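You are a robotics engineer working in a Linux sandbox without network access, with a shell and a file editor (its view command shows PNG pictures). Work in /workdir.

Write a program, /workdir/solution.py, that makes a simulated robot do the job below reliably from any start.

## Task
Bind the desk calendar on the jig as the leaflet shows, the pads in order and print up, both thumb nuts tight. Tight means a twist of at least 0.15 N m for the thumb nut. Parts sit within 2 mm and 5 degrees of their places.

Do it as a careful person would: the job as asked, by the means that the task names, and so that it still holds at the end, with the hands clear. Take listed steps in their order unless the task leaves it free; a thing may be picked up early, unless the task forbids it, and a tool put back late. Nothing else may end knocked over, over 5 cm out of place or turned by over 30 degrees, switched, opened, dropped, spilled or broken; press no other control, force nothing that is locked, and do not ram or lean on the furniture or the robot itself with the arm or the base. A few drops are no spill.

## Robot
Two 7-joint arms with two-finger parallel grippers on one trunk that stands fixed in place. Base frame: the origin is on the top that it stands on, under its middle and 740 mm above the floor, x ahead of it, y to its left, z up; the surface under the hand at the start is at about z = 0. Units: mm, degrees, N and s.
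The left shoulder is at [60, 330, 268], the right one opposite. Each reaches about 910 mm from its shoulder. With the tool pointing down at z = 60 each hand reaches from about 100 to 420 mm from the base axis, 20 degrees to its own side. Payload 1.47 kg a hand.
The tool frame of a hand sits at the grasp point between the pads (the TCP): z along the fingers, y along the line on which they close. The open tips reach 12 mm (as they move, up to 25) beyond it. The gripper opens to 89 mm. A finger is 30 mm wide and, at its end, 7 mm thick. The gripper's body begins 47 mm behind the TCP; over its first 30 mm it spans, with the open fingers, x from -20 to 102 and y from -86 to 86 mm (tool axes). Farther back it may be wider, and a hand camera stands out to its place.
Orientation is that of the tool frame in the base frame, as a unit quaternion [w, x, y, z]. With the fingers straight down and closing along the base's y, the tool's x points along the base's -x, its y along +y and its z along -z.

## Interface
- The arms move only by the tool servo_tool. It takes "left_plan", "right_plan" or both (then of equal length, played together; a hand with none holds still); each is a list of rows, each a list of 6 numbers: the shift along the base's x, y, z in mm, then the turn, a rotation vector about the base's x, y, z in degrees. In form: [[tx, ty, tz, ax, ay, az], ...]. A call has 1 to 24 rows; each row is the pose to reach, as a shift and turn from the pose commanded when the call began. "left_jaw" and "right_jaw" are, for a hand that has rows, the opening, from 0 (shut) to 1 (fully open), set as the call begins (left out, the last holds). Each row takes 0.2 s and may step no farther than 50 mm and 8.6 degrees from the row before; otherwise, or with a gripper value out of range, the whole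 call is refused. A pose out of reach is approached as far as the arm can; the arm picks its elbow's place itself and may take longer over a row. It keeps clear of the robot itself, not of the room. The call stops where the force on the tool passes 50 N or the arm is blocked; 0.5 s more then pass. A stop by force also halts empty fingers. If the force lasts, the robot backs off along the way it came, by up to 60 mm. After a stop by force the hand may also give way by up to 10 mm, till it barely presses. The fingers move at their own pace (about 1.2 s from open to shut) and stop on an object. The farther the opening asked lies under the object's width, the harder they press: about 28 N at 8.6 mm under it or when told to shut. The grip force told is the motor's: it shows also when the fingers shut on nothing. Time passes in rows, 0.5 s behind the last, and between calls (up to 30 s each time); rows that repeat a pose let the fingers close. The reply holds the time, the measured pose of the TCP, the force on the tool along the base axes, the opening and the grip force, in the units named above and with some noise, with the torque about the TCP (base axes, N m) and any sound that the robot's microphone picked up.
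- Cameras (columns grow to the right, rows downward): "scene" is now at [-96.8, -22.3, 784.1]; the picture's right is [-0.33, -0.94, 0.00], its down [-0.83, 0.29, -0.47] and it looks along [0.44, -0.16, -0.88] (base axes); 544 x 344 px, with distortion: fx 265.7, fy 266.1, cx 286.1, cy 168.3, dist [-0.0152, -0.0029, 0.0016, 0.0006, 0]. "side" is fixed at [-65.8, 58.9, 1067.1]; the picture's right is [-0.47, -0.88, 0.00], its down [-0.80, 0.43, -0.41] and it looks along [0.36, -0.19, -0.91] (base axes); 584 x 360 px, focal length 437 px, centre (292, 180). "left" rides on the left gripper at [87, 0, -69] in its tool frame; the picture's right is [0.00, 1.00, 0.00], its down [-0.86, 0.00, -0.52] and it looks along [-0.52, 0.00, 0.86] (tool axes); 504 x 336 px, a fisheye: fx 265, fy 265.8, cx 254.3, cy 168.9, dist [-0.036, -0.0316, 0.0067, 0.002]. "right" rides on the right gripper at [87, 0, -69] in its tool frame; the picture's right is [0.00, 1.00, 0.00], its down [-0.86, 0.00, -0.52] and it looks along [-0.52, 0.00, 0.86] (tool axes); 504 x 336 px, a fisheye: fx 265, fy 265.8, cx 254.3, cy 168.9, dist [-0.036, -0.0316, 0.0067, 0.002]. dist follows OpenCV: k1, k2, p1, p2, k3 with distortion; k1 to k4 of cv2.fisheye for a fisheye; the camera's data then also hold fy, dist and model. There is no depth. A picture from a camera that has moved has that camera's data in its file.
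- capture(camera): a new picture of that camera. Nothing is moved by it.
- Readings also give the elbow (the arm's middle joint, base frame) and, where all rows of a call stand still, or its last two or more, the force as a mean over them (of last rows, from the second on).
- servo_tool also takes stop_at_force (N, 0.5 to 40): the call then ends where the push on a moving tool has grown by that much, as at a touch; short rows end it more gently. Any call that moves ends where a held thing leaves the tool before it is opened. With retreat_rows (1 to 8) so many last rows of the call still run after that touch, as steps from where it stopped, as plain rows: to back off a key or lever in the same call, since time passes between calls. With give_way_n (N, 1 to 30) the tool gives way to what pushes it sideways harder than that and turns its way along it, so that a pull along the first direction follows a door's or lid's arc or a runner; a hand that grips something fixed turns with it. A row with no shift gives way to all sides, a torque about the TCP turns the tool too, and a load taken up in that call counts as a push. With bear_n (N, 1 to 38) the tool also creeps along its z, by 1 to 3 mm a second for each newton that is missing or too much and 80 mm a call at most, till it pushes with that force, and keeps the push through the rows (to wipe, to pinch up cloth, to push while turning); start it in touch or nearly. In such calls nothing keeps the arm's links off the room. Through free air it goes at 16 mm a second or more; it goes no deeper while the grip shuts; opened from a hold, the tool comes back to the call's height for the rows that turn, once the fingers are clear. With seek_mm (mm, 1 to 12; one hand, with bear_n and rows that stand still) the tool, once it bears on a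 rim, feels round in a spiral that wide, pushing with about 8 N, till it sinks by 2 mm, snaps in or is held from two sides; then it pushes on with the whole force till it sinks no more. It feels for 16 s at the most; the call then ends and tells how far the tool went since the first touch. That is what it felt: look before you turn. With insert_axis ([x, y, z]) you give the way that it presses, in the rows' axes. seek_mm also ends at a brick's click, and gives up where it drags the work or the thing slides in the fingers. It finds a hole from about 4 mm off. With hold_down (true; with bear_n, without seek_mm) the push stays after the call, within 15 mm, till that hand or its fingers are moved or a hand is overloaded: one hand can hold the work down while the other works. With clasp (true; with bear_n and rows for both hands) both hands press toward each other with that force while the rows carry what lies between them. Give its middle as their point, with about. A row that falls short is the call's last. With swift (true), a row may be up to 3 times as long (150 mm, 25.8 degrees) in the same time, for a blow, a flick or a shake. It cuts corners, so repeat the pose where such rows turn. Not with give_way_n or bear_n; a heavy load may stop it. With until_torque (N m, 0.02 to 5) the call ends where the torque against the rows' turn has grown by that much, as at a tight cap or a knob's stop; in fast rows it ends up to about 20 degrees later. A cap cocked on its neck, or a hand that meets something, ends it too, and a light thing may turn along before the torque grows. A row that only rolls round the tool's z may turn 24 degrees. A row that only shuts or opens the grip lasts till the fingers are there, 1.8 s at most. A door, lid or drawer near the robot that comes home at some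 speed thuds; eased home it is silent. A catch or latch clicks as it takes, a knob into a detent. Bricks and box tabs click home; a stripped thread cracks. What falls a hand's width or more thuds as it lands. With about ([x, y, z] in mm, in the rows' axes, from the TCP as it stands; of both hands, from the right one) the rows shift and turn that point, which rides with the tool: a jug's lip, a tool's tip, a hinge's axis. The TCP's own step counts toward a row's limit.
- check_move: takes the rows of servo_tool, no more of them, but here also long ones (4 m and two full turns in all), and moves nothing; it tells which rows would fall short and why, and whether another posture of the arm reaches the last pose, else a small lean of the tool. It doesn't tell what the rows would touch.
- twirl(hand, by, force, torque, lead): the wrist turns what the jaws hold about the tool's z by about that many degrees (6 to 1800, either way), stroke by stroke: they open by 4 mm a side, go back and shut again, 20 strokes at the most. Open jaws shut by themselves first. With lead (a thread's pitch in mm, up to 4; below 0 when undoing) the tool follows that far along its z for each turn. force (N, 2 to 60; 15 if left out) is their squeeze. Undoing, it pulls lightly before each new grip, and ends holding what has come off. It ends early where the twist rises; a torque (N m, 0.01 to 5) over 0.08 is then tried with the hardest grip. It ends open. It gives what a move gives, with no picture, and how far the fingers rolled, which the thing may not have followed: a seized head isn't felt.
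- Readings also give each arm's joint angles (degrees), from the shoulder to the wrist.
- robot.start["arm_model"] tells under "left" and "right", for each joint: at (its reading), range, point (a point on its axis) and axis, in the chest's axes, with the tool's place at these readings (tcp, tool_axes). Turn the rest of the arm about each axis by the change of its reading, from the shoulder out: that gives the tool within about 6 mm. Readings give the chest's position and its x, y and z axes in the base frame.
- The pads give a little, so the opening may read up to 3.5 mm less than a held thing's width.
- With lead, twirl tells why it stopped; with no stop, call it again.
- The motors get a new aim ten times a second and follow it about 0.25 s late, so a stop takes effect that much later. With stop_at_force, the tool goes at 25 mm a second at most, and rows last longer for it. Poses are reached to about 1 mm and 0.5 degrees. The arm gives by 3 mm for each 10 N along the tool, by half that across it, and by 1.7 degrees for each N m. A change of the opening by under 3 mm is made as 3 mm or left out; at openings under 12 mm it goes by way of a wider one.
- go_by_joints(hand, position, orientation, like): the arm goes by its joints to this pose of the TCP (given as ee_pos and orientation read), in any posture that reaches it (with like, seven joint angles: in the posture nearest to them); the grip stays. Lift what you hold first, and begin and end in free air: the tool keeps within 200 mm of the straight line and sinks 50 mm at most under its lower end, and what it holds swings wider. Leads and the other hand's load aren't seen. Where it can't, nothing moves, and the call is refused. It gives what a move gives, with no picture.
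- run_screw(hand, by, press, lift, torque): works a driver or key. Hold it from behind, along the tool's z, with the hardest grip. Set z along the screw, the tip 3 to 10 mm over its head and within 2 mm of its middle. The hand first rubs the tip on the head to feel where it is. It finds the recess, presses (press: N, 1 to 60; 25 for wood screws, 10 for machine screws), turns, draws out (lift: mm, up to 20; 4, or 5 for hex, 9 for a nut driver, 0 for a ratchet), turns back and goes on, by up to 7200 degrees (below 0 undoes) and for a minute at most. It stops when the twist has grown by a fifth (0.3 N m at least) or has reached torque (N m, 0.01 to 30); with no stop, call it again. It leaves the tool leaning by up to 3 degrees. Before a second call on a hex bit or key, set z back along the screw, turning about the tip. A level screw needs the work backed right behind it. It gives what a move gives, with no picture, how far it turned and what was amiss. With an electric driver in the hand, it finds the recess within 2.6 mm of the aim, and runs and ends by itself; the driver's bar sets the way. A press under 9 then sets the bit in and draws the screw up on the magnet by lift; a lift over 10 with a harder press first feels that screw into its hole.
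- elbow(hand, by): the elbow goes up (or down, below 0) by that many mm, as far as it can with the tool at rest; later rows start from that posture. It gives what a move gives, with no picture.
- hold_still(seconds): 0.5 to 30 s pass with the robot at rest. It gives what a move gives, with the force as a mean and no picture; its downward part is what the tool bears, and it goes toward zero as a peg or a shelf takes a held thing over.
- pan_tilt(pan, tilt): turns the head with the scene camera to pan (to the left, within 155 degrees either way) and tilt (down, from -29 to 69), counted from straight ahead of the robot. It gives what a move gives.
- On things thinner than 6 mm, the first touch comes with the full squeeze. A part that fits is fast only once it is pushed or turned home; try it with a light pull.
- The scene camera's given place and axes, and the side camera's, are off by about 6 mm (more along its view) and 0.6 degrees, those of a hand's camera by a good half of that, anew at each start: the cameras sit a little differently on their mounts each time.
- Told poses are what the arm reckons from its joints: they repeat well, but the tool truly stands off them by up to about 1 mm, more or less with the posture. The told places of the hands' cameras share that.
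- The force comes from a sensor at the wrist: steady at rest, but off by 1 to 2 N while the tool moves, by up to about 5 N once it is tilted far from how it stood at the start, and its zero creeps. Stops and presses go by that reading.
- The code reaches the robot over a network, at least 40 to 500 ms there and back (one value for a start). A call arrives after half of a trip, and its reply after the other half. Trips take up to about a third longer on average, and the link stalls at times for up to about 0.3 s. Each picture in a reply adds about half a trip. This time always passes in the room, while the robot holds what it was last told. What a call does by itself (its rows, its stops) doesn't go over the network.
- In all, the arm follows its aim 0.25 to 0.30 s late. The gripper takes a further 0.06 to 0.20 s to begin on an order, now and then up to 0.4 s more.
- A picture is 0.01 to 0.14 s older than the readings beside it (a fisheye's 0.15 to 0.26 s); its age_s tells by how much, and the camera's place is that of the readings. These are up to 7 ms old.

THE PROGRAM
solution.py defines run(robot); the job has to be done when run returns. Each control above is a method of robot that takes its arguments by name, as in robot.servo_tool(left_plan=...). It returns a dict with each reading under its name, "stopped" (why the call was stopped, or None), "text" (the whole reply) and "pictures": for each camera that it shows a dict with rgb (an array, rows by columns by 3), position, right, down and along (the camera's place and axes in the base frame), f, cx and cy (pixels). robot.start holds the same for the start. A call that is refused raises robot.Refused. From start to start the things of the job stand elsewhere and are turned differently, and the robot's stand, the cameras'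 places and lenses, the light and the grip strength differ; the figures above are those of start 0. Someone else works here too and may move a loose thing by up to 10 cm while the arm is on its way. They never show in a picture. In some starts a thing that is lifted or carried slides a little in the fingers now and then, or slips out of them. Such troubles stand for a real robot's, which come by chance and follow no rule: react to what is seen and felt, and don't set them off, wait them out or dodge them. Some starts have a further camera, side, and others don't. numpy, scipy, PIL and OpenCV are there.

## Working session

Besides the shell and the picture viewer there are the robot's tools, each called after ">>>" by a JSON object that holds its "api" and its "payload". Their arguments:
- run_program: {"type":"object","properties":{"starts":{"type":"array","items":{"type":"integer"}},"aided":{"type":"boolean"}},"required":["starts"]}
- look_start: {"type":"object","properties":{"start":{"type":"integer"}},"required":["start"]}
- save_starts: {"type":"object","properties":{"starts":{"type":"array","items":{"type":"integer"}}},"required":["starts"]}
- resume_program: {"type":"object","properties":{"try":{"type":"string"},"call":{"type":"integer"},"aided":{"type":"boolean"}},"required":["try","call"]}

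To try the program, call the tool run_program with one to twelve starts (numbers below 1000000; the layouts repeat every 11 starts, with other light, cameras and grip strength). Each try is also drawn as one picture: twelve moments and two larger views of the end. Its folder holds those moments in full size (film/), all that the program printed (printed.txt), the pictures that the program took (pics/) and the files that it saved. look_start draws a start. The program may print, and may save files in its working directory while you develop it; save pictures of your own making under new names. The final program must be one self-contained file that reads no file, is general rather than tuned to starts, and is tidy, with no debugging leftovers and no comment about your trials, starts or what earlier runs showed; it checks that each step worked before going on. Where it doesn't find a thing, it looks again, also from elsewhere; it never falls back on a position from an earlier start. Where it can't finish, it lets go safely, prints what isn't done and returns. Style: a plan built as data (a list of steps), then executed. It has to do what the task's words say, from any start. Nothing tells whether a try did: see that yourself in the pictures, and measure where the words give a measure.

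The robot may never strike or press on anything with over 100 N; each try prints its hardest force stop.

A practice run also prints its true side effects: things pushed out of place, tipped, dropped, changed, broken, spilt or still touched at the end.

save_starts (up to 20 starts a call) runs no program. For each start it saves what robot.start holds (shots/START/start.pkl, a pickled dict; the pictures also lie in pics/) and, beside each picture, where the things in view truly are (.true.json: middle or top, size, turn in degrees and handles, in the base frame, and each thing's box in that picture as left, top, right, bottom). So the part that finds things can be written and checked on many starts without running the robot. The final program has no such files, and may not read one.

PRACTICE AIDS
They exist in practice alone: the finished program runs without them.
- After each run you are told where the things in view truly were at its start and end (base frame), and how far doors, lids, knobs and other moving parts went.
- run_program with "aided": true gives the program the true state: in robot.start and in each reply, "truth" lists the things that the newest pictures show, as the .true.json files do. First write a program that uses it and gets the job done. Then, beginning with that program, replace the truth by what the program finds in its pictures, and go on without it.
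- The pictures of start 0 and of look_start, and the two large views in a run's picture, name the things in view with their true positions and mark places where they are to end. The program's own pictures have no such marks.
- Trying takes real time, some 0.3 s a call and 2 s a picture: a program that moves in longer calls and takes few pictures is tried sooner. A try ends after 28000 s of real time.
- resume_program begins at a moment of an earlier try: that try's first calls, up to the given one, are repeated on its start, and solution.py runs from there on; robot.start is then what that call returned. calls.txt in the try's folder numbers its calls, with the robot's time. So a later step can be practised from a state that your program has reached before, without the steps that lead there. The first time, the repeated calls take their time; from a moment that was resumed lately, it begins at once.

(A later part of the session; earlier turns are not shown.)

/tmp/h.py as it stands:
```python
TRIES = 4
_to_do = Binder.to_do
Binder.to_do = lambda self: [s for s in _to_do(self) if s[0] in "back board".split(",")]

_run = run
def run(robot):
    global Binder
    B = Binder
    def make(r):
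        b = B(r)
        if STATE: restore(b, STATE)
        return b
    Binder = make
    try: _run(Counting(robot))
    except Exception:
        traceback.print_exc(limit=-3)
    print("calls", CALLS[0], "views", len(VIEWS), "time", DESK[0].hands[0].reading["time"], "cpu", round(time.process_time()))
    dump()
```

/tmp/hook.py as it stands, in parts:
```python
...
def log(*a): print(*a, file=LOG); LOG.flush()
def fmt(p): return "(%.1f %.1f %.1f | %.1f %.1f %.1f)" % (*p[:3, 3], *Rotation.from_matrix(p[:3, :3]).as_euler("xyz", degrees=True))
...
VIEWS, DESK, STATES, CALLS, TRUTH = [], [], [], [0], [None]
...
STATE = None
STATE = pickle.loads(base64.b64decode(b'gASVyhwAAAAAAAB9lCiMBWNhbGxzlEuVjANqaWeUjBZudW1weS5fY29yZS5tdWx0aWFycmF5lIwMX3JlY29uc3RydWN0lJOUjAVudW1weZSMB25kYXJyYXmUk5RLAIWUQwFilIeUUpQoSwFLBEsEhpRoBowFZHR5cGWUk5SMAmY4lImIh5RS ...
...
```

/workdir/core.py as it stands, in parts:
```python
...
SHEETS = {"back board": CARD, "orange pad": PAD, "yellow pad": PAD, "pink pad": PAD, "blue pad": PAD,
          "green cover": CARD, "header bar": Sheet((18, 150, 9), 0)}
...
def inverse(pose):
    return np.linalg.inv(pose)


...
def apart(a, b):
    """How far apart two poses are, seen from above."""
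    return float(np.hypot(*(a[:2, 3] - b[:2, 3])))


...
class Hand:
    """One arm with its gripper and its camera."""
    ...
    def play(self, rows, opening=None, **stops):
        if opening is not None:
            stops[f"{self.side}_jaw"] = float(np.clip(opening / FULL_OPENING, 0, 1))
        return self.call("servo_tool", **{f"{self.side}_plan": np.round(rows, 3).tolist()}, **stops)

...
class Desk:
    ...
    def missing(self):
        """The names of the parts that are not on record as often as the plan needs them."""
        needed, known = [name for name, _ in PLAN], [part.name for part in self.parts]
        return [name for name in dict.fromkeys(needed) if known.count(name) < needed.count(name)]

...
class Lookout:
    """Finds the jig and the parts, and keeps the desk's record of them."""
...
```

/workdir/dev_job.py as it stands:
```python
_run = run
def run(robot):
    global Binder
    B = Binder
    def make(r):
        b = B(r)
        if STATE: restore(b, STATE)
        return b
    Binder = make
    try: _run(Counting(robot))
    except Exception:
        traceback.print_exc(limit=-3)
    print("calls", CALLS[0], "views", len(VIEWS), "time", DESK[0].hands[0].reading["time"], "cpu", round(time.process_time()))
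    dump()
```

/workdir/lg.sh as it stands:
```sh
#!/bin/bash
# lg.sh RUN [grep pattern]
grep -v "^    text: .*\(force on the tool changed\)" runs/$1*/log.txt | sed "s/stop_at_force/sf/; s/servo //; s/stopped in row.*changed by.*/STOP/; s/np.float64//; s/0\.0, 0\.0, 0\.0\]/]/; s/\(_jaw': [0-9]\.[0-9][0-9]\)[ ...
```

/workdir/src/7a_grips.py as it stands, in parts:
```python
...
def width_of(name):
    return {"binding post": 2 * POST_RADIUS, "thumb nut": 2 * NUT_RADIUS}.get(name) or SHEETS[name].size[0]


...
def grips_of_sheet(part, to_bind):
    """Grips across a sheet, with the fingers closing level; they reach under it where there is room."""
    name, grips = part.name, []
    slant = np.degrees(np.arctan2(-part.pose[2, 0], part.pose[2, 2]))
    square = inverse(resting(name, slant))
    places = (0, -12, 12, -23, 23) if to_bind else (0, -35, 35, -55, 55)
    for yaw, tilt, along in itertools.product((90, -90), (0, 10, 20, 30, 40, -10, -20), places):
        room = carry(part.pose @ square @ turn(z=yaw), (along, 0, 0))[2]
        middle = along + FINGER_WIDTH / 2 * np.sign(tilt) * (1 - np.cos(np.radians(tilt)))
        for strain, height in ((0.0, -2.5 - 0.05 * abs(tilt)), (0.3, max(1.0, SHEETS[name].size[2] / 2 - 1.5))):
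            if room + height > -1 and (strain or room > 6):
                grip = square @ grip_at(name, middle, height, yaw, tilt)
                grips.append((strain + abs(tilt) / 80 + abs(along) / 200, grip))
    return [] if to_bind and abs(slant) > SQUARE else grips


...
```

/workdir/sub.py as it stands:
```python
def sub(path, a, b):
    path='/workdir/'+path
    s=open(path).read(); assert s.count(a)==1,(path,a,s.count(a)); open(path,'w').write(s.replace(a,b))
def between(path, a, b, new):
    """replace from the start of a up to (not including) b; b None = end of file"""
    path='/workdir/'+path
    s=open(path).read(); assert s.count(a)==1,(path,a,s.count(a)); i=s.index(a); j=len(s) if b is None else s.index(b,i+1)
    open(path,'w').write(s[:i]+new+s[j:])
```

```bash
cd /workdir && ./lg.sh 026 "." 190 | grep -v hold_still | head -90
```

```text
150 279s go_by r   -> (283.0 -178.1 219.9 | 0.0 -0.2 89.8) F [-0.1, 0.4, 0.1] M [-0.06, -0.02, 0.01] o 48.1 
152 capture {'camera': 'right'} view 0
    seen back board (226.5 -185.4 0.0 | 0.0 0.0 2.9) grain 1.17 sup 0.88
===== 0 ('bind', 'back board', None) call 152 cpu 7 wall 11
    choose back board (226.5 -185.4 0.0 | 0.0 0.0 2.9) None
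    choose back board (226.5 -185.4 0.0 | 0.0 0.0 2.9) None
===== 1 ('drag',) call 152 cpu 7 wall 12
153 290s go_by r   -> (292.9 -563.4 230.4 | -0.2 -0.1 134.8) F [0.0, 0.1, 0.1] M [-0.01, -0.01, 0.01] o 48.1 
155 294s go_by l   -> (226.2 -185.9 149.6 | 0.2 -0.0 0.2) F [0.4, -0.1, 0.0] M [0.01, 0.04, -0.01] o 20.7 
157 capture {'camera': 'left'} view 1
    seen back board (226.1 -184.5 0.2 | 0.0 0.0 2.9) grain 0.90 sup 0.89
158 302s l (6, [-0.4, 1.1, -94.0, -0.1, -0.1, 0.2]) {'left_jaw': 0.0} -> (225.4 -184.7 55.6 | -0.3 -0.3 0.3) F [0.4, -0.1, 0.1] M [0.02, 0.03, -0.01] o 0.0 
159 307s l (24, [0.0, 0.0, -34.1, ]) {'sf': 3.0} -> (226.2 -184.5 27.3 | -0.3 -0.3 0.3) F [0.2, 0.3, 0.6] M [-0.02, 0.04, -0.01] o 0.0 STOP
160 310s l (12, [-47.6, 27.5, 0.0, ]) {'bear_n': 4} -> (178.6 -156.9 27.3 | -0.3 -0.3 0.3) F [1.7, -0.6, 3.8] M [0.02, 0.08, 0.0] o 0.0 
161 314s l (12, [0.0, 0.0, 122.7, ])  -> (178.7 -157.0 147.8 | -0.3 -0.3 0.3) F [0.4, -0.1, 0.0] M [0.01, 0.04, -0.01] o 0.0 
162 316s go_by l   -> (284.0 -75.0 317.7 | -0.2 0.4 51.4) F [0.3, 0.1, 0.0] M [0.0, 0.03, -0.02] o 0.0 
163 318s go_by l   -> (225.5 -185.0 220.3 | 0.1 0.1 90.2) F [0.4, 0.2, 0.4] M [-0.03, 0.04, -0.01] o 0.0 
165 capture {'camera': 'left'} view 2
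166 336s go_by l   -> (226.0 -184.8 139.7 | -0.2 -0.2 -135.0) F [0.5, 0.1, 0.0] M [-0.02, 0.06, -0.01] o 0.0 
168 capture {'camera': 'left'} view 3
    seen back board (185.9 -163.3 0.1 | 0.0 0.0 3.5) grain 0.90 sup 0.98
    choose back board (185.9 -163.3 0.1 | 0.0 0.0 3.5) ('left', (0.55), '(184.6 -140.3 22.7 | 0.0 -0.0 93.5)', [-45.0, -28.0, 0.0, 143.0, 0.0, 65.0, 0.0])
169 342s l (2, [0.0, 0.0, 10.0, ])  -> (226.0 -185.0 150.3 | -0.2 -0.2 -135.0) F [0.4, 0.3, 0.1] M [-0.03, 0.05, -0.01] o 0.0 
170 345s go_by l   -> (184.7 -139.8 149.6 | -0.2 0.1 93.4) F [0.4, 0.1, 0.2] M [-0.01, 0.03, 0.0] o 0.0 
172 capture {'camera': 'left'} view 4
    fit locate back board (185.6 -163.5 0.4 | -0.1 0.0 3.4) d [-0.35 -0.25  0.28 -0.1   0.02 -0.09] shown 1.00 sup 0.78 open 0.84 miss 0.53
    seen back board (185.6 -163.5 0.4 | -0.1 0.0 3.4) grain 0.87 sup 0.78
173 353s l (6, [-0.5, -0.6, -91.6, -0.0, 0.3, -0.1]) {'left_jaw': 0.79} -> (184.0 -140.5 58.2 | 0.2 -0.1 93.4) F [0.2, 0.1, 0.1] M [-0.01, 0.01, 0.0] o 71.2 
174 capture {'camera': 'left'} view 5
    seen back board (185.6 -163.7 0.4 | -0.0 -0.1 3.5) grain 0.54 sup 0.75
175 358s l (3, [0.2, -0.3, -10.3, -0.1, -0.4, 0.1])  -> (184.2 -141.1 47.6 | 0.2 -0.1 93.4) F [0.2, 0.2, 0.2] M [-0.02, 0.02, 0.0] o 71.2 
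176 361s l (8, [-0.0, 0.3, -24.7, -0.1, -0.4, 0.1]) {'sf': 6.0} -> (184.5 -141.2 23.7 | -0.3 0.0 93.4) F [0.2, 0.3, 0.2] M [-0.05, 0.01, 0.0] o 71.2 
177 363s l (6, [0.0, 0.0, 0.0, ]) {'left_jaw': 0.52} -> (184.1 -142.4 26.3 | -0.2 0.1 93.4) F [-0.8, 0.3, 4.2] M [-0.02, 0.07, -0.01] o 47.7 
178 366s l (5, [0.0, 0.0, 0.0, ]) {'left_jaw': 0.79} -> (184.2 -142.2 26.5 | -0.2 -0.1 93.4) F [0.1, 0.3, -0.1] M [-0.05, -0.01, -0.01] o 71.2 
!!! TROUBLE the fingers did not close on the back board
179 370s l (15, [0.0, 0.0, 123.5, ])  -> (184.3 -141.0 146.9 | -0.3 0.2 93.4) F [0.3, 0.2, 0.0] M [-0.02, 0.02, -0.01] o 71.2 
===== 2 ('bind', 'back board', None) call 179 cpu 37 wall 162
    choose back board (185.6 -163.7 0.4 | -0.0 -0.1 3.5) ('right', (0.5), '(185.4 -159.8 25.2 | 0.0 -10.0 -86.5)', [-19.0, -31.0, 25.0, 142.0, 14.0, 66.0, -12.0])
180 373s go_by l   -> (384.4 273.1 229.5 | 0.1 0.1 169.9) F [0.2, -0.1, 0.1] M [0.01, 0.0, -0.01] o 71.2 
182 378s go_by r   -> (185.2 -159.5 150.0 | 0.3 -10.0 -86.4) F [0.2, 0.4, 0.1] M [-0.06, 0.02, 0.01] o 48.1 
184 capture {'camera': 'right'} view 6
    fit locate back board (186.2 -162.9 0.4 | 0.0 -0.2 3.3) d [ 0.56  0.82  0.04  0.05 -0.12 -0.2 ] shown 1.00 sup 0.73 open 1.00 miss 0.55
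    seen back board (186.2 -162.9 0.4 | 0.0 -0.2 3.3) grain 0.88 sup 0.73
185 385s r (6, [0.4, 0.6, -89.9, -0.1, -0.1, -0.1]) {'right_jaw': 0.79} -> (185.6 -159.6 60.3 | 0.0 -9.9 -86.6) F [0.2, 0.2, 0.1] M [-0.03, 0.02, 0.02] o 70.9 
186 capture {'camera': 'right'} view 7
    seen back board (186.5 -163.8 0.0 | 0.0 0.0 3.4) grain 0.59 sup 0.83
187 392s r (3, [0.7, -0.2, -10.5, -0.1, 0.1, -0.0])  -> (186.5 -159.3 49.4 | 0.0 -9.9 -86.6) F [0.1, 0.2, 0.3] M [-0.03, 0.01, 0.02] o 70.9 
188 393s r (2, [-0.2, -0.5, 0.4, -0.1, 0.1, -0.0])  -> (186.4 -159.6 50.2 | 0.0 -10.4 -86.6) F [0.0, 0.2, 0.1] M [-0.03, 0.0, 0.02] o 70.9 
189 395s r (8, [-0.1, -0.2, -25.4, 0.4, 0.2, -0.0]) {'sf': 6.0} -> (186.5 -160.4 24.4 | -0.5 -9.9 -86.5) F [0.2, 0.1, 0.1] M [-0.02, 0.03, 0.02] o 70.9 
190 398s r (5, [0.0, 0.0, 0.0, ]) {'right_jaw': 0.52} -> (186.5 -160.3 24.6 | -0.5 -9.9 -86.5) F [0.0, 0.1, 0.5] M [-0.02, 0.02, 0.03] o 56.0 
191 400s r (6, [0.0, 0.0, 25.0, ])  -> (186.3 -160.0 49.7 | -0.5 -9.8 -86.5) F [0.2, 0.4, -0.2] M [-0.06, 0.01, 0.02] o 56.0 
192 capture {'camera': 'right'} view 8
    fit inspect back board (186.2 -163.3 25.2 | 0.0 -0.0 3.4) d [-0.1   0.17  0.1  -0.06 -0.11  0.04] shown 0.83 sup 0.90 open 0.93 miss 0.34
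193 401s r (3, [0.0, 0.0, 25.3, ])  -> (186.1 -159.8 74.4 | -0.5 -9.9 -86.5) F [0.3, 0.1, -0.3] M [-0.01, 0.04, 0.02] o 56.0 
194 403s r (6, [95.8, -12.0, 45.6, 0.1, 0.1, -3.4])  -> (282.5 -172.1 120.4 | -0.3 -10.0 -89.8) F [0.0, 0.4, -0.1] M [-0.06, -0.02, 0.03] o 56.0 
===== 3 ('thread',) call 194 cpu 48 wall 221
195 404s r (2, [-0.6, 0.3, -7.9, 0.2, 0.3, -0.1])  -> (281.3 -172.2 112.4 | -0.8 -9.9 -90.2) F [0.1, 0.2, -0.3] M [-0.04, 0.01, 0.02] o 56.0 
196 capture {'camera': 'right'} view 9
    fit inspect back board (280.9 -175.9 87.6 | -0.0 0.4 -0.3) d [ 0.04 -0.35 -0.36  0.07  0.18  0.03] shown 0.83 sup 0.91 open 0.85 miss 0.35
197 406s r (2, [0.5, 0.8, -6.6, 0.0, -0.4, 0.4])  -> (281.7 -171.1 105.8 | -0.3 -9.5 -89.8) F [0.2, 0.3, -0.1] M [-0.05, 0.02, 0.02] o 56.0 
198 407s r (2, [0.1, -0.3, 0.0, -0.4, 0.1, -0.1])  -> (281.8 -170.8 105.7 | -0.4 -10.1 -89.8) F [0.2, 0.2, -0.1] M [-0.03, 0.02, 0.02] o 56.0 
199 408s r (2, [0.0, -0.6, 0.1, 0.3, -0.0, -0.1])  -> (282.4 -172.0 105.7 | -0.4 -10.0 -89.8) F [0.2, 0.1, -0.1] M [-0.02, 0.03, 0.02] o 56.0 
200 410s r (2, [-0.6, 0.6, 0.1, 0.1, -0.0, -0.1])  -> (281.5 -171.0 105.7 | -0.3 -9.5 -89.7) F [-0.1, 0.3, -0.2] M [-0.05, -0.02, 0.02] o 56.0 
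201 415s r (24, [0.3, -0.4, -45.9, -0.4, 0.1, -0.2]) {'sf': 7.0} -> (281.6 -171.5 60.3 | -0.4 -10.0 -89.8) F [0.2, 0.2, -0.2] M [-0.05, 0.02, 0.02] o 56.0 
202 416s r (3, [0.2, 0.1, -2.5, 0.1, -0.0, -0.1]) {'sf': 7.0} -> (281.9 -171.8 57.8 | -0.4 -10.0 -90.3) F [0.0, 0.2, -0.1] M [-0.03, -0.01, 0.02] o 56.0 
203 419s r (5, [0.0, 0.0, 0.0, ]) {'right_jaw': 0.79} -> (281.9 -171.8 57.9 | -0.4 -10.0 -90.3) F [0.0, 0.3, -0.2] M [-0.06, -0.01, 0.02] o 70.9 
204 421s r (7, [0.0, 0.0, 45.0, ])  -> (282.1 -171.5 103.1 | -0.3 -10.1 -90.3) F [0.0, 0.2, 0.0] M [-0.04, 0.0, 0.02] o 70.9 
205 capture {'camera': 'right'} view 10
    fit in_seat back board (281.2 -174.7 30.3 | 0.2 0.1 -0.1) d [-0.44  0.36  0.28  0.2   0.08 -0.18] shown 1.00 sup 0.82 open 0.75 miss 0.49
206 422s r (3, [0.0, 0.0, 46.9, ])  -> (281.5 -172.2 149.4 | -0.3 -10.1 -90.3) F [0.1, 0.3, -0.2] M [-0.06, 0.01, 0.02] o 70.9 
207 425s go_by r   -> (292.8 -563.5 230.2 | -0.0 0.1 135.0) F [0.3, 0.3, 0.0] M [-0.04, 0.04, 0.01] o 70.9 
```

```bash
cd /workdir && for r in 020 021 022 023; do echo $r; ./lg.sh $r "jaw': 0.52|choose.*(green|back)|TROUBLE" 170; done; grep -n "height" runs/023*/solution.py | grep strain; grep -n "strain, height" runs/02[0-4]*/solution.py | cut -c1-200 | head -8
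```

```text
020
021
!!! TROUBLE the thumb nut is not to be seen between the fingers
    choose green cover (440.3 242.4 16.9 | 0.0 0.0 -1.3) ('left', (0.67), '(439.7 215.4 37.7 | 0.0 -10.0 88.7)', [-45.0, -28.0, 0.0, 143.0, -0.0, 65.0, -0.0])
141 257s l (5, [0.0, 0.0, 0.0, ]) {'left_jaw': 0.52} -> (440.1 215.5 38.2 | -0.3 -10.0 89.0) F [0.1, -0.2, 0.2] M [0.03, -0.02, -0.01] o 55.9 
174 311s l (6, [0.0, 0.0, 0.0, ]) {'left_jaw': 0.52} -> (346.7 244.4 36.0 | -0.2 -0.0 88.7) F [0.0, -0.2, 0.2] M [0.02, -0.01, 0.01] o 55.9 
022
!!! TROUBLE the thumb nut is not to be seen between the fingers
!!! TROUBLE the left hand did not get through (out of reach)
023
1196:        for strain, height in ((0.0, -2.5 - 0.05 * abs(tilt)), (0.3, SHEETS[name].size[2] / 2 - 1.5)):
1197:            if room + height > -1 and (strain or room > 6):
runs/020_start114/solution.py:1192:        for strain, height in ((0.0, -2.5 - 0.05 * abs(tilt)), (0.3, SHEETS[name].size[2] / 2 - 1.5)):
runs/021_start114/solution.py:1192:        for strain, height in ((0.0, -2.5 - 0.05 * abs(tilt)), (0.3, SHEETS[name].size[2] / 2 - 1.5)):
runs/022_start114/solution.py:1196:        for strain, height in ((0.0, -2.5 - 0.05 * abs(tilt)), (0.3, SHEETS[name].size[2] / 2 - 1.5)):
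runs/023_start114/solution.py:1196:        for strain, height in ((0.0, -2.5 - 0.05 * abs(tilt)), (0.3, SHEETS[name].size[2] / 2 - 1.5)):
runs/024_start116/solution.py:1267:        for strain, height in ((0.0, -2.5 - 0.05 * abs(tilt)), (0.3, SHEETS[name].size[2] / 2 - 1.5)):
runs/024_start117/solution.py:1267:        for strain, height in ((0.0, -2.5 - 0.05 * abs(tilt)), (0.3, SHEETS[name].size[2] / 2 - 1.5)):
runs/024_start118/solution.py:1267:        for strain, height in ((0.0, -2.5 - 0.05 * abs(tilt)), (0.3, SHEETS[name].size[2] / 2 - 1.5)):
runs/024_start119/solution.py:1267:        for strain, height in ((0.0, -2.5 - 0.05 * abs(tilt)), (0.3, SHEETS[name].size[2] / 2 - 1.5)):
```

```bash
cd /workdir && python3 - <<'P'
from sub import sub, between
sub('src/7a_grips.py','''(0.3, max(1.0, SHEETS[name].size[2] / 2 - 1.5))):
            if room + height > -1 and (strain or room > 6):''','''(0.3, SHEETS[name].size[2] / 2 - 2)):
            if strain or room > 6:''')
P
cat > dev_stress.py <<'P'
TRIES = 6
RNG, DROPPED, LAST = [None], set(), [None]
_trace = Hand.trace
def trace(self, poses):
    d = DESK[0]
    if RNG[0] is None: RNG[0] = np.random.default_rng(int(abs(d.jig[0, 3] * 1e4)) % 100000 + SALT)
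    key = (self.part.name, sum(p.step is not None for p in d.parts))
    if key not in DROPPED and apart(poses[-1], d.jig) < 90:
        DROPPED.add(key)
        if RNG[0].random() < CHANCE.get(self.part.name, CHANCE[None]):
            k = max(1, len(poses) - int(RNG[0].choice(BACK)))
            _trace(self, poses[:k]); part = self.part; p = self.pose @ inverse(self.grip)
            print("DROP", part.name, "at", fmt(inverse(d.jig) @ p), "call", CALLS[0]); log("DROP", part.name, fmt(p)); LAST[0] = part.name
            self.play(np.zeros((4, 6)), width_of(part.name) + 5)
            self.play(np.zeros((6, 6)), max(0, width_of(part.name) - 12))
            return _trace(self, poses[k - 1:])
    return _trace(self, poses)
Hand.trace = trace
_look = Lookout.look
def look(self, hand):
    v = _look(self, hand)
    if LAST[0] and TRUTH[0] and self.desk.missing():
        T = TRUTH[0] if isinstance(TRUTH[0], list) else TRUTH[0].get("things", [])
        for t in T:
            if t["name"].endswith(LAST[0]): log("    TRUTH", t["name"], t.get("centre"), "yaw", t.get("yaw"), "tilt", t.get("tilt"))
    return v
Lookout.look = look
_search = Lookout.search
def search(self, views=()):
    try: return _search(self, views)
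    except Trouble as t:
        if "not found" in str(t): raise RuntimeError(str(t))
        raise
Lookout.search = search
P
cat > stress.sh <<'P'
#!/bin/bash
# stress.sh 'SALT=..; CHANCE=..; BACK=..' [RUN STATE]
(echo "$1"; cat dev_stress.py dev_job.py) > /tmp/h.py; ./dev.sh /tmp/h.py $2 $3
P
chmod +x stress.sh; ./stress.sh 'SALT=1; CHANCE={None: 0.4}; BACK=(0,0,1,2,3,4)'
```

```text
(no output)
```

>>> {"api": "run_program", "payload": {"starts": [114,117,123,124], "aided": true}}

```text
start 114: the program ran to its end; ended at 919 s after 364 calls; force stops 0; side effects: none; picture: runs/027_start114/film.png
truly, at the start (base frame, mm): back board middle [298.0, -391.0, 19.0], turned -94.0 degrees; orange pad middle [347.0, 245.0, 20.0], turned -91.0 degrees; yellow pad middle [391.0, -397.0, 20.0], turned -94.0 degrees; pink pad middle [533.0, 240.0, 20.0], turned -91.0 degrees; blue pad middle [205.0, -385.0, 20.0], turned -94.0 degrees; green cover middle [440.0, 243.0, 19.0], turned -91.0 degrees; walnut header bar middle [181.0, -8.0, 5.0], turned 124.0 degrees; binding post middle [543.0, -396.0, 25.0], turned -10.0 degrees; binding post middle [175.0, -166.0, 25.0], turned 111.0 degrees; thumb nut middle [361.0, -1.0, 7.0], turned -62.0 degrees; thumb nut middle [240.0, -261.0, 7.0], turned -103.0 degrees; leaflet middle [595.0, -114.0, 133.0], turned -91.0 degrees; pad board middle [298.0, -391.0, 9.0], turned -94.0 degrees; pocket notebook middle [597.0, -580.0, 6.0], turned -86.0 degrees; pad board middle [440.0, 243.0, 9.0], turned -91.0 degrees; scented candle middle [610.0, 267.0, 600.0], turned -80.0 degrees
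truly, at the end (base frame, mm): back board middle [282.0, -175.0, 34.0], turned -90.0 degrees; orange pad middle [281.0, -175.0, 38.0], turned -90.0 degrees; yellow pad middle [268.0, -180.0, 44.0], turned -90.0 degrees; pink pad middle [281.0, -175.0, 50.0], turned -90.0 degrees; blue pad middle [282.0, -175.0, 56.0], turned -90.0 degrees; green cover middle [281.0, -175.0, 61.0], turned -90.0 degrees; walnut header bar middle [299.0, -175.0, 67.0], turned 90.0 degrees; binding post middle [299.0, -220.0, 53.0], turned -5.0 degrees; binding post middle [299.0, -130.0, 55.0], turned 86.0 degrees; thumb nut middle [298.0, -131.0, 79.0], turned -77.0 degrees; thumb nut middle [299.0, -221.0, 77.0], turned 103.0 degrees; pad board middle [440.0, 243.0, 9.0], turned -91.0 degrees; pad board middle [298.0, -391.0, 9.0], turned -94.0 degrees; pocket notebook middle [597.0, -580.0, 6.0], turned -86.0 degrees; scented candle middle [610.0, 267.0, 600.0], turned -80.0 degrees
DROP back board at (-4.7 -0.4 90.4 | -0.3 0.0 -0.1) call 138
Setback: the back board slipped out of the fingers.
DROP orange pad at (-4.3 0.5 95.1 | -0.2 -0.0 -0.2) call 158
Setback: the orange pad slipped out of the fingers.
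DROP yellow pad at (1.3 -4.8 96.1 | -0.1 0.2 -0.3) call 178
Setback: the yellow pad slipped out of the fingers.
Setback: the blue pad does not lie as it was last seen.
DROP blue pad at (-4.0 0.2 92.7 | 0.1 -0.2 -0.2) call 237
Setback: the blue pad slipped out of the fingers.
DROP header bar at (13.9 -0.3 92.2 | -0.0 0.1 0.2) call 286
Setback: the header bar slipped out of the fingers.
DROP thumb nut at (14.4 44.7 96.2 | -0.1 -0.1 -89.8) call 304
Setback: the thumb nut slipped out of the fingers.
The calendar is bound.
calls 364 views 74 time 918.9 cpu 134

start 117: the program ran to its end; ended at 1282 s after 557 calls; force stops 0; side effects: none; picture: runs/027_start117/film.png
truly, at the start (base frame, mm): back board middle [366.0, -445.0, 19.0], turned -100.0 degrees; orange pad middle [195.0, 167.0, 20.0], turned -72.0 degrees; yellow pad middle [457.0, -461.0, 20.0], turned -100.0 degrees; pink pad middle [371.0, 226.0, 20.0], turned -72.0 degrees; blue pad middle [274.0, -429.0, 20.0], turned -100.0 degrees; green cover middle [283.0, 197.0, 19.0], turned -72.0 degrees; walnut header bar middle [449.0, -124.0, 5.0], turned 167.0 degrees; binding post middle [402.0, -46.0, 25.0], turned -165.0 degrees; binding post middle [494.0, 27.0, 25.0], turned 47.0 degrees; thumb nut middle [198.0, -220.0, 7.0], turned 13.0 degrees; thumb nut middle [451.0, -210.0, 7.0], turned -12.0 degrees; leaflet middle [641.0, -110.0, 133.0], turned -90.0 degrees; pad board middle [366.0, -445.0, 9.0], turned -100.0 degrees; pad board middle [283.0, 197.0, 9.0], turned -72.0 degrees
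truly, at the end (base frame, mm): back board middle [332.0, -175.0, 32.0], turned -90.0 degrees; orange pad middle [318.0, -149.0, 36.0], turned -90.0 degrees; yellow pad middle [332.0, -176.0, 42.0], turned -89.0 degrees; pink pad middle [332.0, -175.0, 48.0], turned -90.0 degrees; blue pad middle [311.0, -225.0, 54.0], turned -101.0 degrees; green cover middle [332.0, -174.0, 60.0], turned -90.0 degrees; walnut header bar middle [350.0, -174.0, 65.0], turned 90.0 degrees; binding post middle [350.0, -129.0, 51.0], turned -93.0 degrees; binding post middle [350.0, -220.0, 51.0], turned 91.0 degrees; thumb nut middle [350.0, -219.0, 80.0], turned 56.0 degrees; thumb nut middle [350.0, -128.0, 73.0], turned -138.0 degrees; pad board middle [283.0, 197.0, 9.0], turned -72.0 degrees; pad board middle [366.0, -445.0, 9.0], turned -100.0 degrees; twine ball middle [677.0, 390.0, 37.0], turned -86.0 degrees; pocket notebook middle [647.0, -580.0, 6.0], turned -86.0 degrees
DROP back board at (28.6 -69.5 90.9 | 0.3 0.0 -2.9) call 139
Setback: the back board slipped out of the fingers.
DROP orange pad at (-1.6 22.8 91.6 | -0.2 0.2 1.5) call 213
Setback: the orange pad slipped out of the fingers.
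DROP yellow pad at (2.2 -6.0 96.5 | 0.1 0.1 -0.6) call 235
Setback: the yellow pad slipped out of the fingers.
DROP blue pad at (5.1 -48.0 95.4 | -0.7 -1.0 -2.3) call 307
Setback: the blue pad slipped out of the fingers.
DROP green cover at (-3.6 -0.4 96.1 | -0.4 -0.1 0.1) call 327
Setback: the green cover slipped out of the fingers.
DROP thumb nut at (14.1 44.1 96.1 | 0.0 -0.1 -179.8) call 381
Setback: the thumb nut slipped out of the fingers.
DROP thumb nut at (23.7 -31.4 91.4 | 0.1 0.0 168.5) call 444
Setback: the thumb nut slipped out of the fingers.
solution.py:1574: UserWarning: Gimbal lock detected. Setting third angle to zero since it is not possible to uniquely determine all angles.
  part.update(seen)
solution.py:1786: UserWarning: Gimbal lock detected. Setting third angle to zero since it is not possible to uniquely determine all angles.
  choice = choose(desk, part, seats, grips_of(part, True), self.mishaps)
solution.py:1788: UserWarning: Gimbal lock detected. Setting third angle to zero since it is not possible to uniquely determine all angles.
  relay = choose(desk, part, spare_seats(desk, part), grips_of(part, False), self.mishaps)
Setback: the thumb nut does not lie as it was last seen.
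Setback: the thumb nut does not lie as it was last seen.
Setback: the thumb nut does not lie as it was last seen.
Setback: the thumb nut does not lie as it was last seen.
The calendar is bound.
calls 557 views 116 time 1281.6 cpu 242

start 123: the program ran to its end; ended at 481 s after 226 calls; force stops 0; side effects: none; picture: runs/027_start123/film.png
truly, at the start (base frame, mm): back board middle [334.0, -465.0, 19.0], turned -92.0 degrees; orange pad middle [283.0, 225.0, 20.0], turned -86.0 degrees; yellow pad middle [427.0, -468.0, 20.0], turned -92.0 degrees; pink pad middle [469.0, 238.0, 20.0], turned -86.0 degrees; blue pad middle [241.0, -461.0, 20.0], turned -92.0 degrees; green cover middle [376.0, 231.0, 19.0], turned -86.0 degrees; walnut header bar middle [359.0, -304.0, 5.0], turned -166.0 degrees; binding post middle [323.0, -157.0, 25.0], turned -25.0 degrees; binding post middle [315.0, -49.0, 25.0], turned -147.0 degrees; thumb nut middle [406.0, 25.0, 7.0], turned -109.0 degrees; thumb nut middle [209.0, -195.0, 7.0], turned 102.0 degrees; leaflet middle [589.0, -154.0, 133.0], turned -90.0 degrees; pad board middle [334.0, -465.0, 9.0], turned -92.0 degrees; pocket notebook middle [597.0, -580.0, 6.0], turned -86.0 degrees; scented candle middle [608.0, 52.0, 600.0], turned -99.0 degrees; scented candle middle [607.0, -60.0, 600.0], turned -81.0 degrees
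truly, at the end (base frame, mm): back board middle [334.0, -465.0, 19.0], turned -92.0 degrees; orange pad middle [283.0, 225.0, 20.0], turned -86.0 degrees; yellow pad middle [427.0, -468.0, 20.0], turned -92.0 degrees; pink pad middle [469.0, 238.0, 20.0], turned -86.0 degrees; blue pad middle [241.0, -461.0, 20.0], turned -92.0 degrees; green cover middle [376.0, 231.0, 19.0], turned -86.0 degrees; walnut header bar middle [359.0, -304.0, 5.0], turned -166.0 degrees; binding post middle [327.0, -129.0, 19.0], turned -75.0 degrees; binding post middle [315.0, -49.0, 25.0], turned -147.0 degrees; thumb nut middle [406.0, 25.0, 7.0], turned -109.0 degrees; thumb nut middle [209.0, -195.0, 7.0], turned 102.0 degrees; leaflet middle [589.0, -154.0, 133.0], turned -90.0 degrees; pad board middle [334.0, -465.0, 9.0], turned -92.0 degrees; pad board middle [376.0, 231.0, 9.0], turned -86.0 degrees; pocket notebook middle [597.0, -580.0, 6.0], turned -86.0 degrees; scented candle middle [607.0, -60.0, 600.0], turned -81.0 degrees
DROP binding post at (14.5 45.4 49.0 | 0.0 -0.0 0.3) call 74
Setback: the binding post slipped out of the fingers.
Traceback (most recent call last):
  File "solution.py", line 2056, in search
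    try: return _search(self, views)
                ~~~~~~~^^^^^^^^^^^^^
  File "solution.py", line 1625, in search
    raise Trouble("not found: " + ", ".join(desk.missing()))
<run_path>.Trouble: not found: binding post

During handling of the above exception, another exception occurred:

Traceback (most recent call last):
  File "solution.py", line 1772, in deliver
    hand = next((hand for hand in self.desk.hands if hand.part), None) or self.fetch(name, seats)
                                                                          ~~~~~~~~~~^^^^^^^^^^^^^
  File "solution.py", line 1784, in fetch
    self.eyes.search()
    ~~~~~~~~~~~~~~~~^^
  File "solution.py", line 2058, in search
    if "not found" in str(t): raise RuntimeError(str(t))
                              ^^^^^^^^^^^^^^^^^^^^^^^^^^
RuntimeError: not found: binding post
calls 226 views 57 time 480.6 cpu 138

start 124: the program ran to its end; ended at 1792 s after 729 calls; force stops 0; side effects: none; picture: runs/027_start124/film.png
truly, at the start (base frame, mm): back board middle [274.0, -367.0, 19.0], turned -96.0 degrees; orange pad middle [214.0, 265.0, 20.0], turned -71.0 degrees; yellow pad middle [366.0, -377.0, 20.0], turned -96.0 degrees; pink pad middle [390.0, 326.0, 20.0], turned -71.0 degrees; blue pad middle [181.0, -356.0, 20.0], turned -96.0 degrees; green cover middle [302.0, 296.0, 19.0], turned -71.0 degrees; walnut header bar middle [310.0, 41.0, 5.0], turned 17.0 degrees; binding post middle [314.0, -203.0, 25.0], turned -112.0 degrees; binding post middle [351.0, -219.0, 25.0], turned 144.0 degrees; thumb nut middle [167.0, -57.0, 7.0], turned 129.0 degrees; thumb nut middle [295.0, -121.0, 7.0], turned 90.0 degrees; leaflet middle [541.0, -60.0, 133.0], turned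 -90.0 degrees; pad board middle [274.0, -367.0, 9.0], turned -96.0 degrees; pocket notebook middle [547.0, -530.0, 6.0], turned -86.0 degrees; pad board middle [302.0, 296.0, 9.0], turned -71.0 degrees
truly, at the end (base frame, mm): back board middle [232.0, -125.0, 31.0], turned -89.0 degrees; orange pad middle [232.0, -125.0, 36.0], turned -90.0 degrees; yellow pad middle [232.0, -125.0, 42.0], turned -90.0 degrees; pink pad middle [231.0, -126.0, 48.0], turned -90.0 degrees; blue pad middle [232.0, -125.0, 54.0], turned -90.0 degrees; green cover middle [232.0, -125.0, 58.0], turned -90.0 degrees; walnut header bar middle [273.0, -123.0, 9.0], turned 91.0 degrees; binding post middle [250.0, -80.0, 51.0], turned -180.0 degrees; binding post middle [250.0, -170.0, 51.0], turned 89.0 degrees; thumb nut middle [167.0, -57.0, 7.0], turned 129.0 degrees; thumb nut middle [296.0, -121.0, 7.0], turned 91.0 degrees; pad board middle [302.0, 296.0, 9.0], turned -71.0 degrees; pad board middle [274.0, -367.0, 9.0], turned -96.0 degrees; twine ball middle [577.0, 440.0, 37.0], turned -86.0 degrees; pocket notebook middle [547.0, -530.0, 6.0], turned -86.0 degrees
DROP orange pad at (15.6 62.4 95.4 | -0.4 -0.4 3.3) call 160
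Setback: the orange pad slipped out of the fingers.
DROP blue pad at (38.6 30.4 92.2 | -0.2 -0.4 -22.3) call 294
Setback: the blue pad slipped out of the fingers.
DROP header bar at (32.0 32.8 92.4 | 0.3 0.3 -15.3) call 397
Setback: the header bar slipped out of the fingers.
Setback: the header bar is no longer where it was.
Setback: no hand can get at the header bar.
Setback: the header bar is no longer where it was.
Setback: the header bar is no longer where it was.
Setback: the header bar is no longer where it was.
Giving up: a step failed 6 times.
Not yet bound: header bar, thumb nut, thumb nut.
calls 729 views 163 time 1792.2 cpu 755
```

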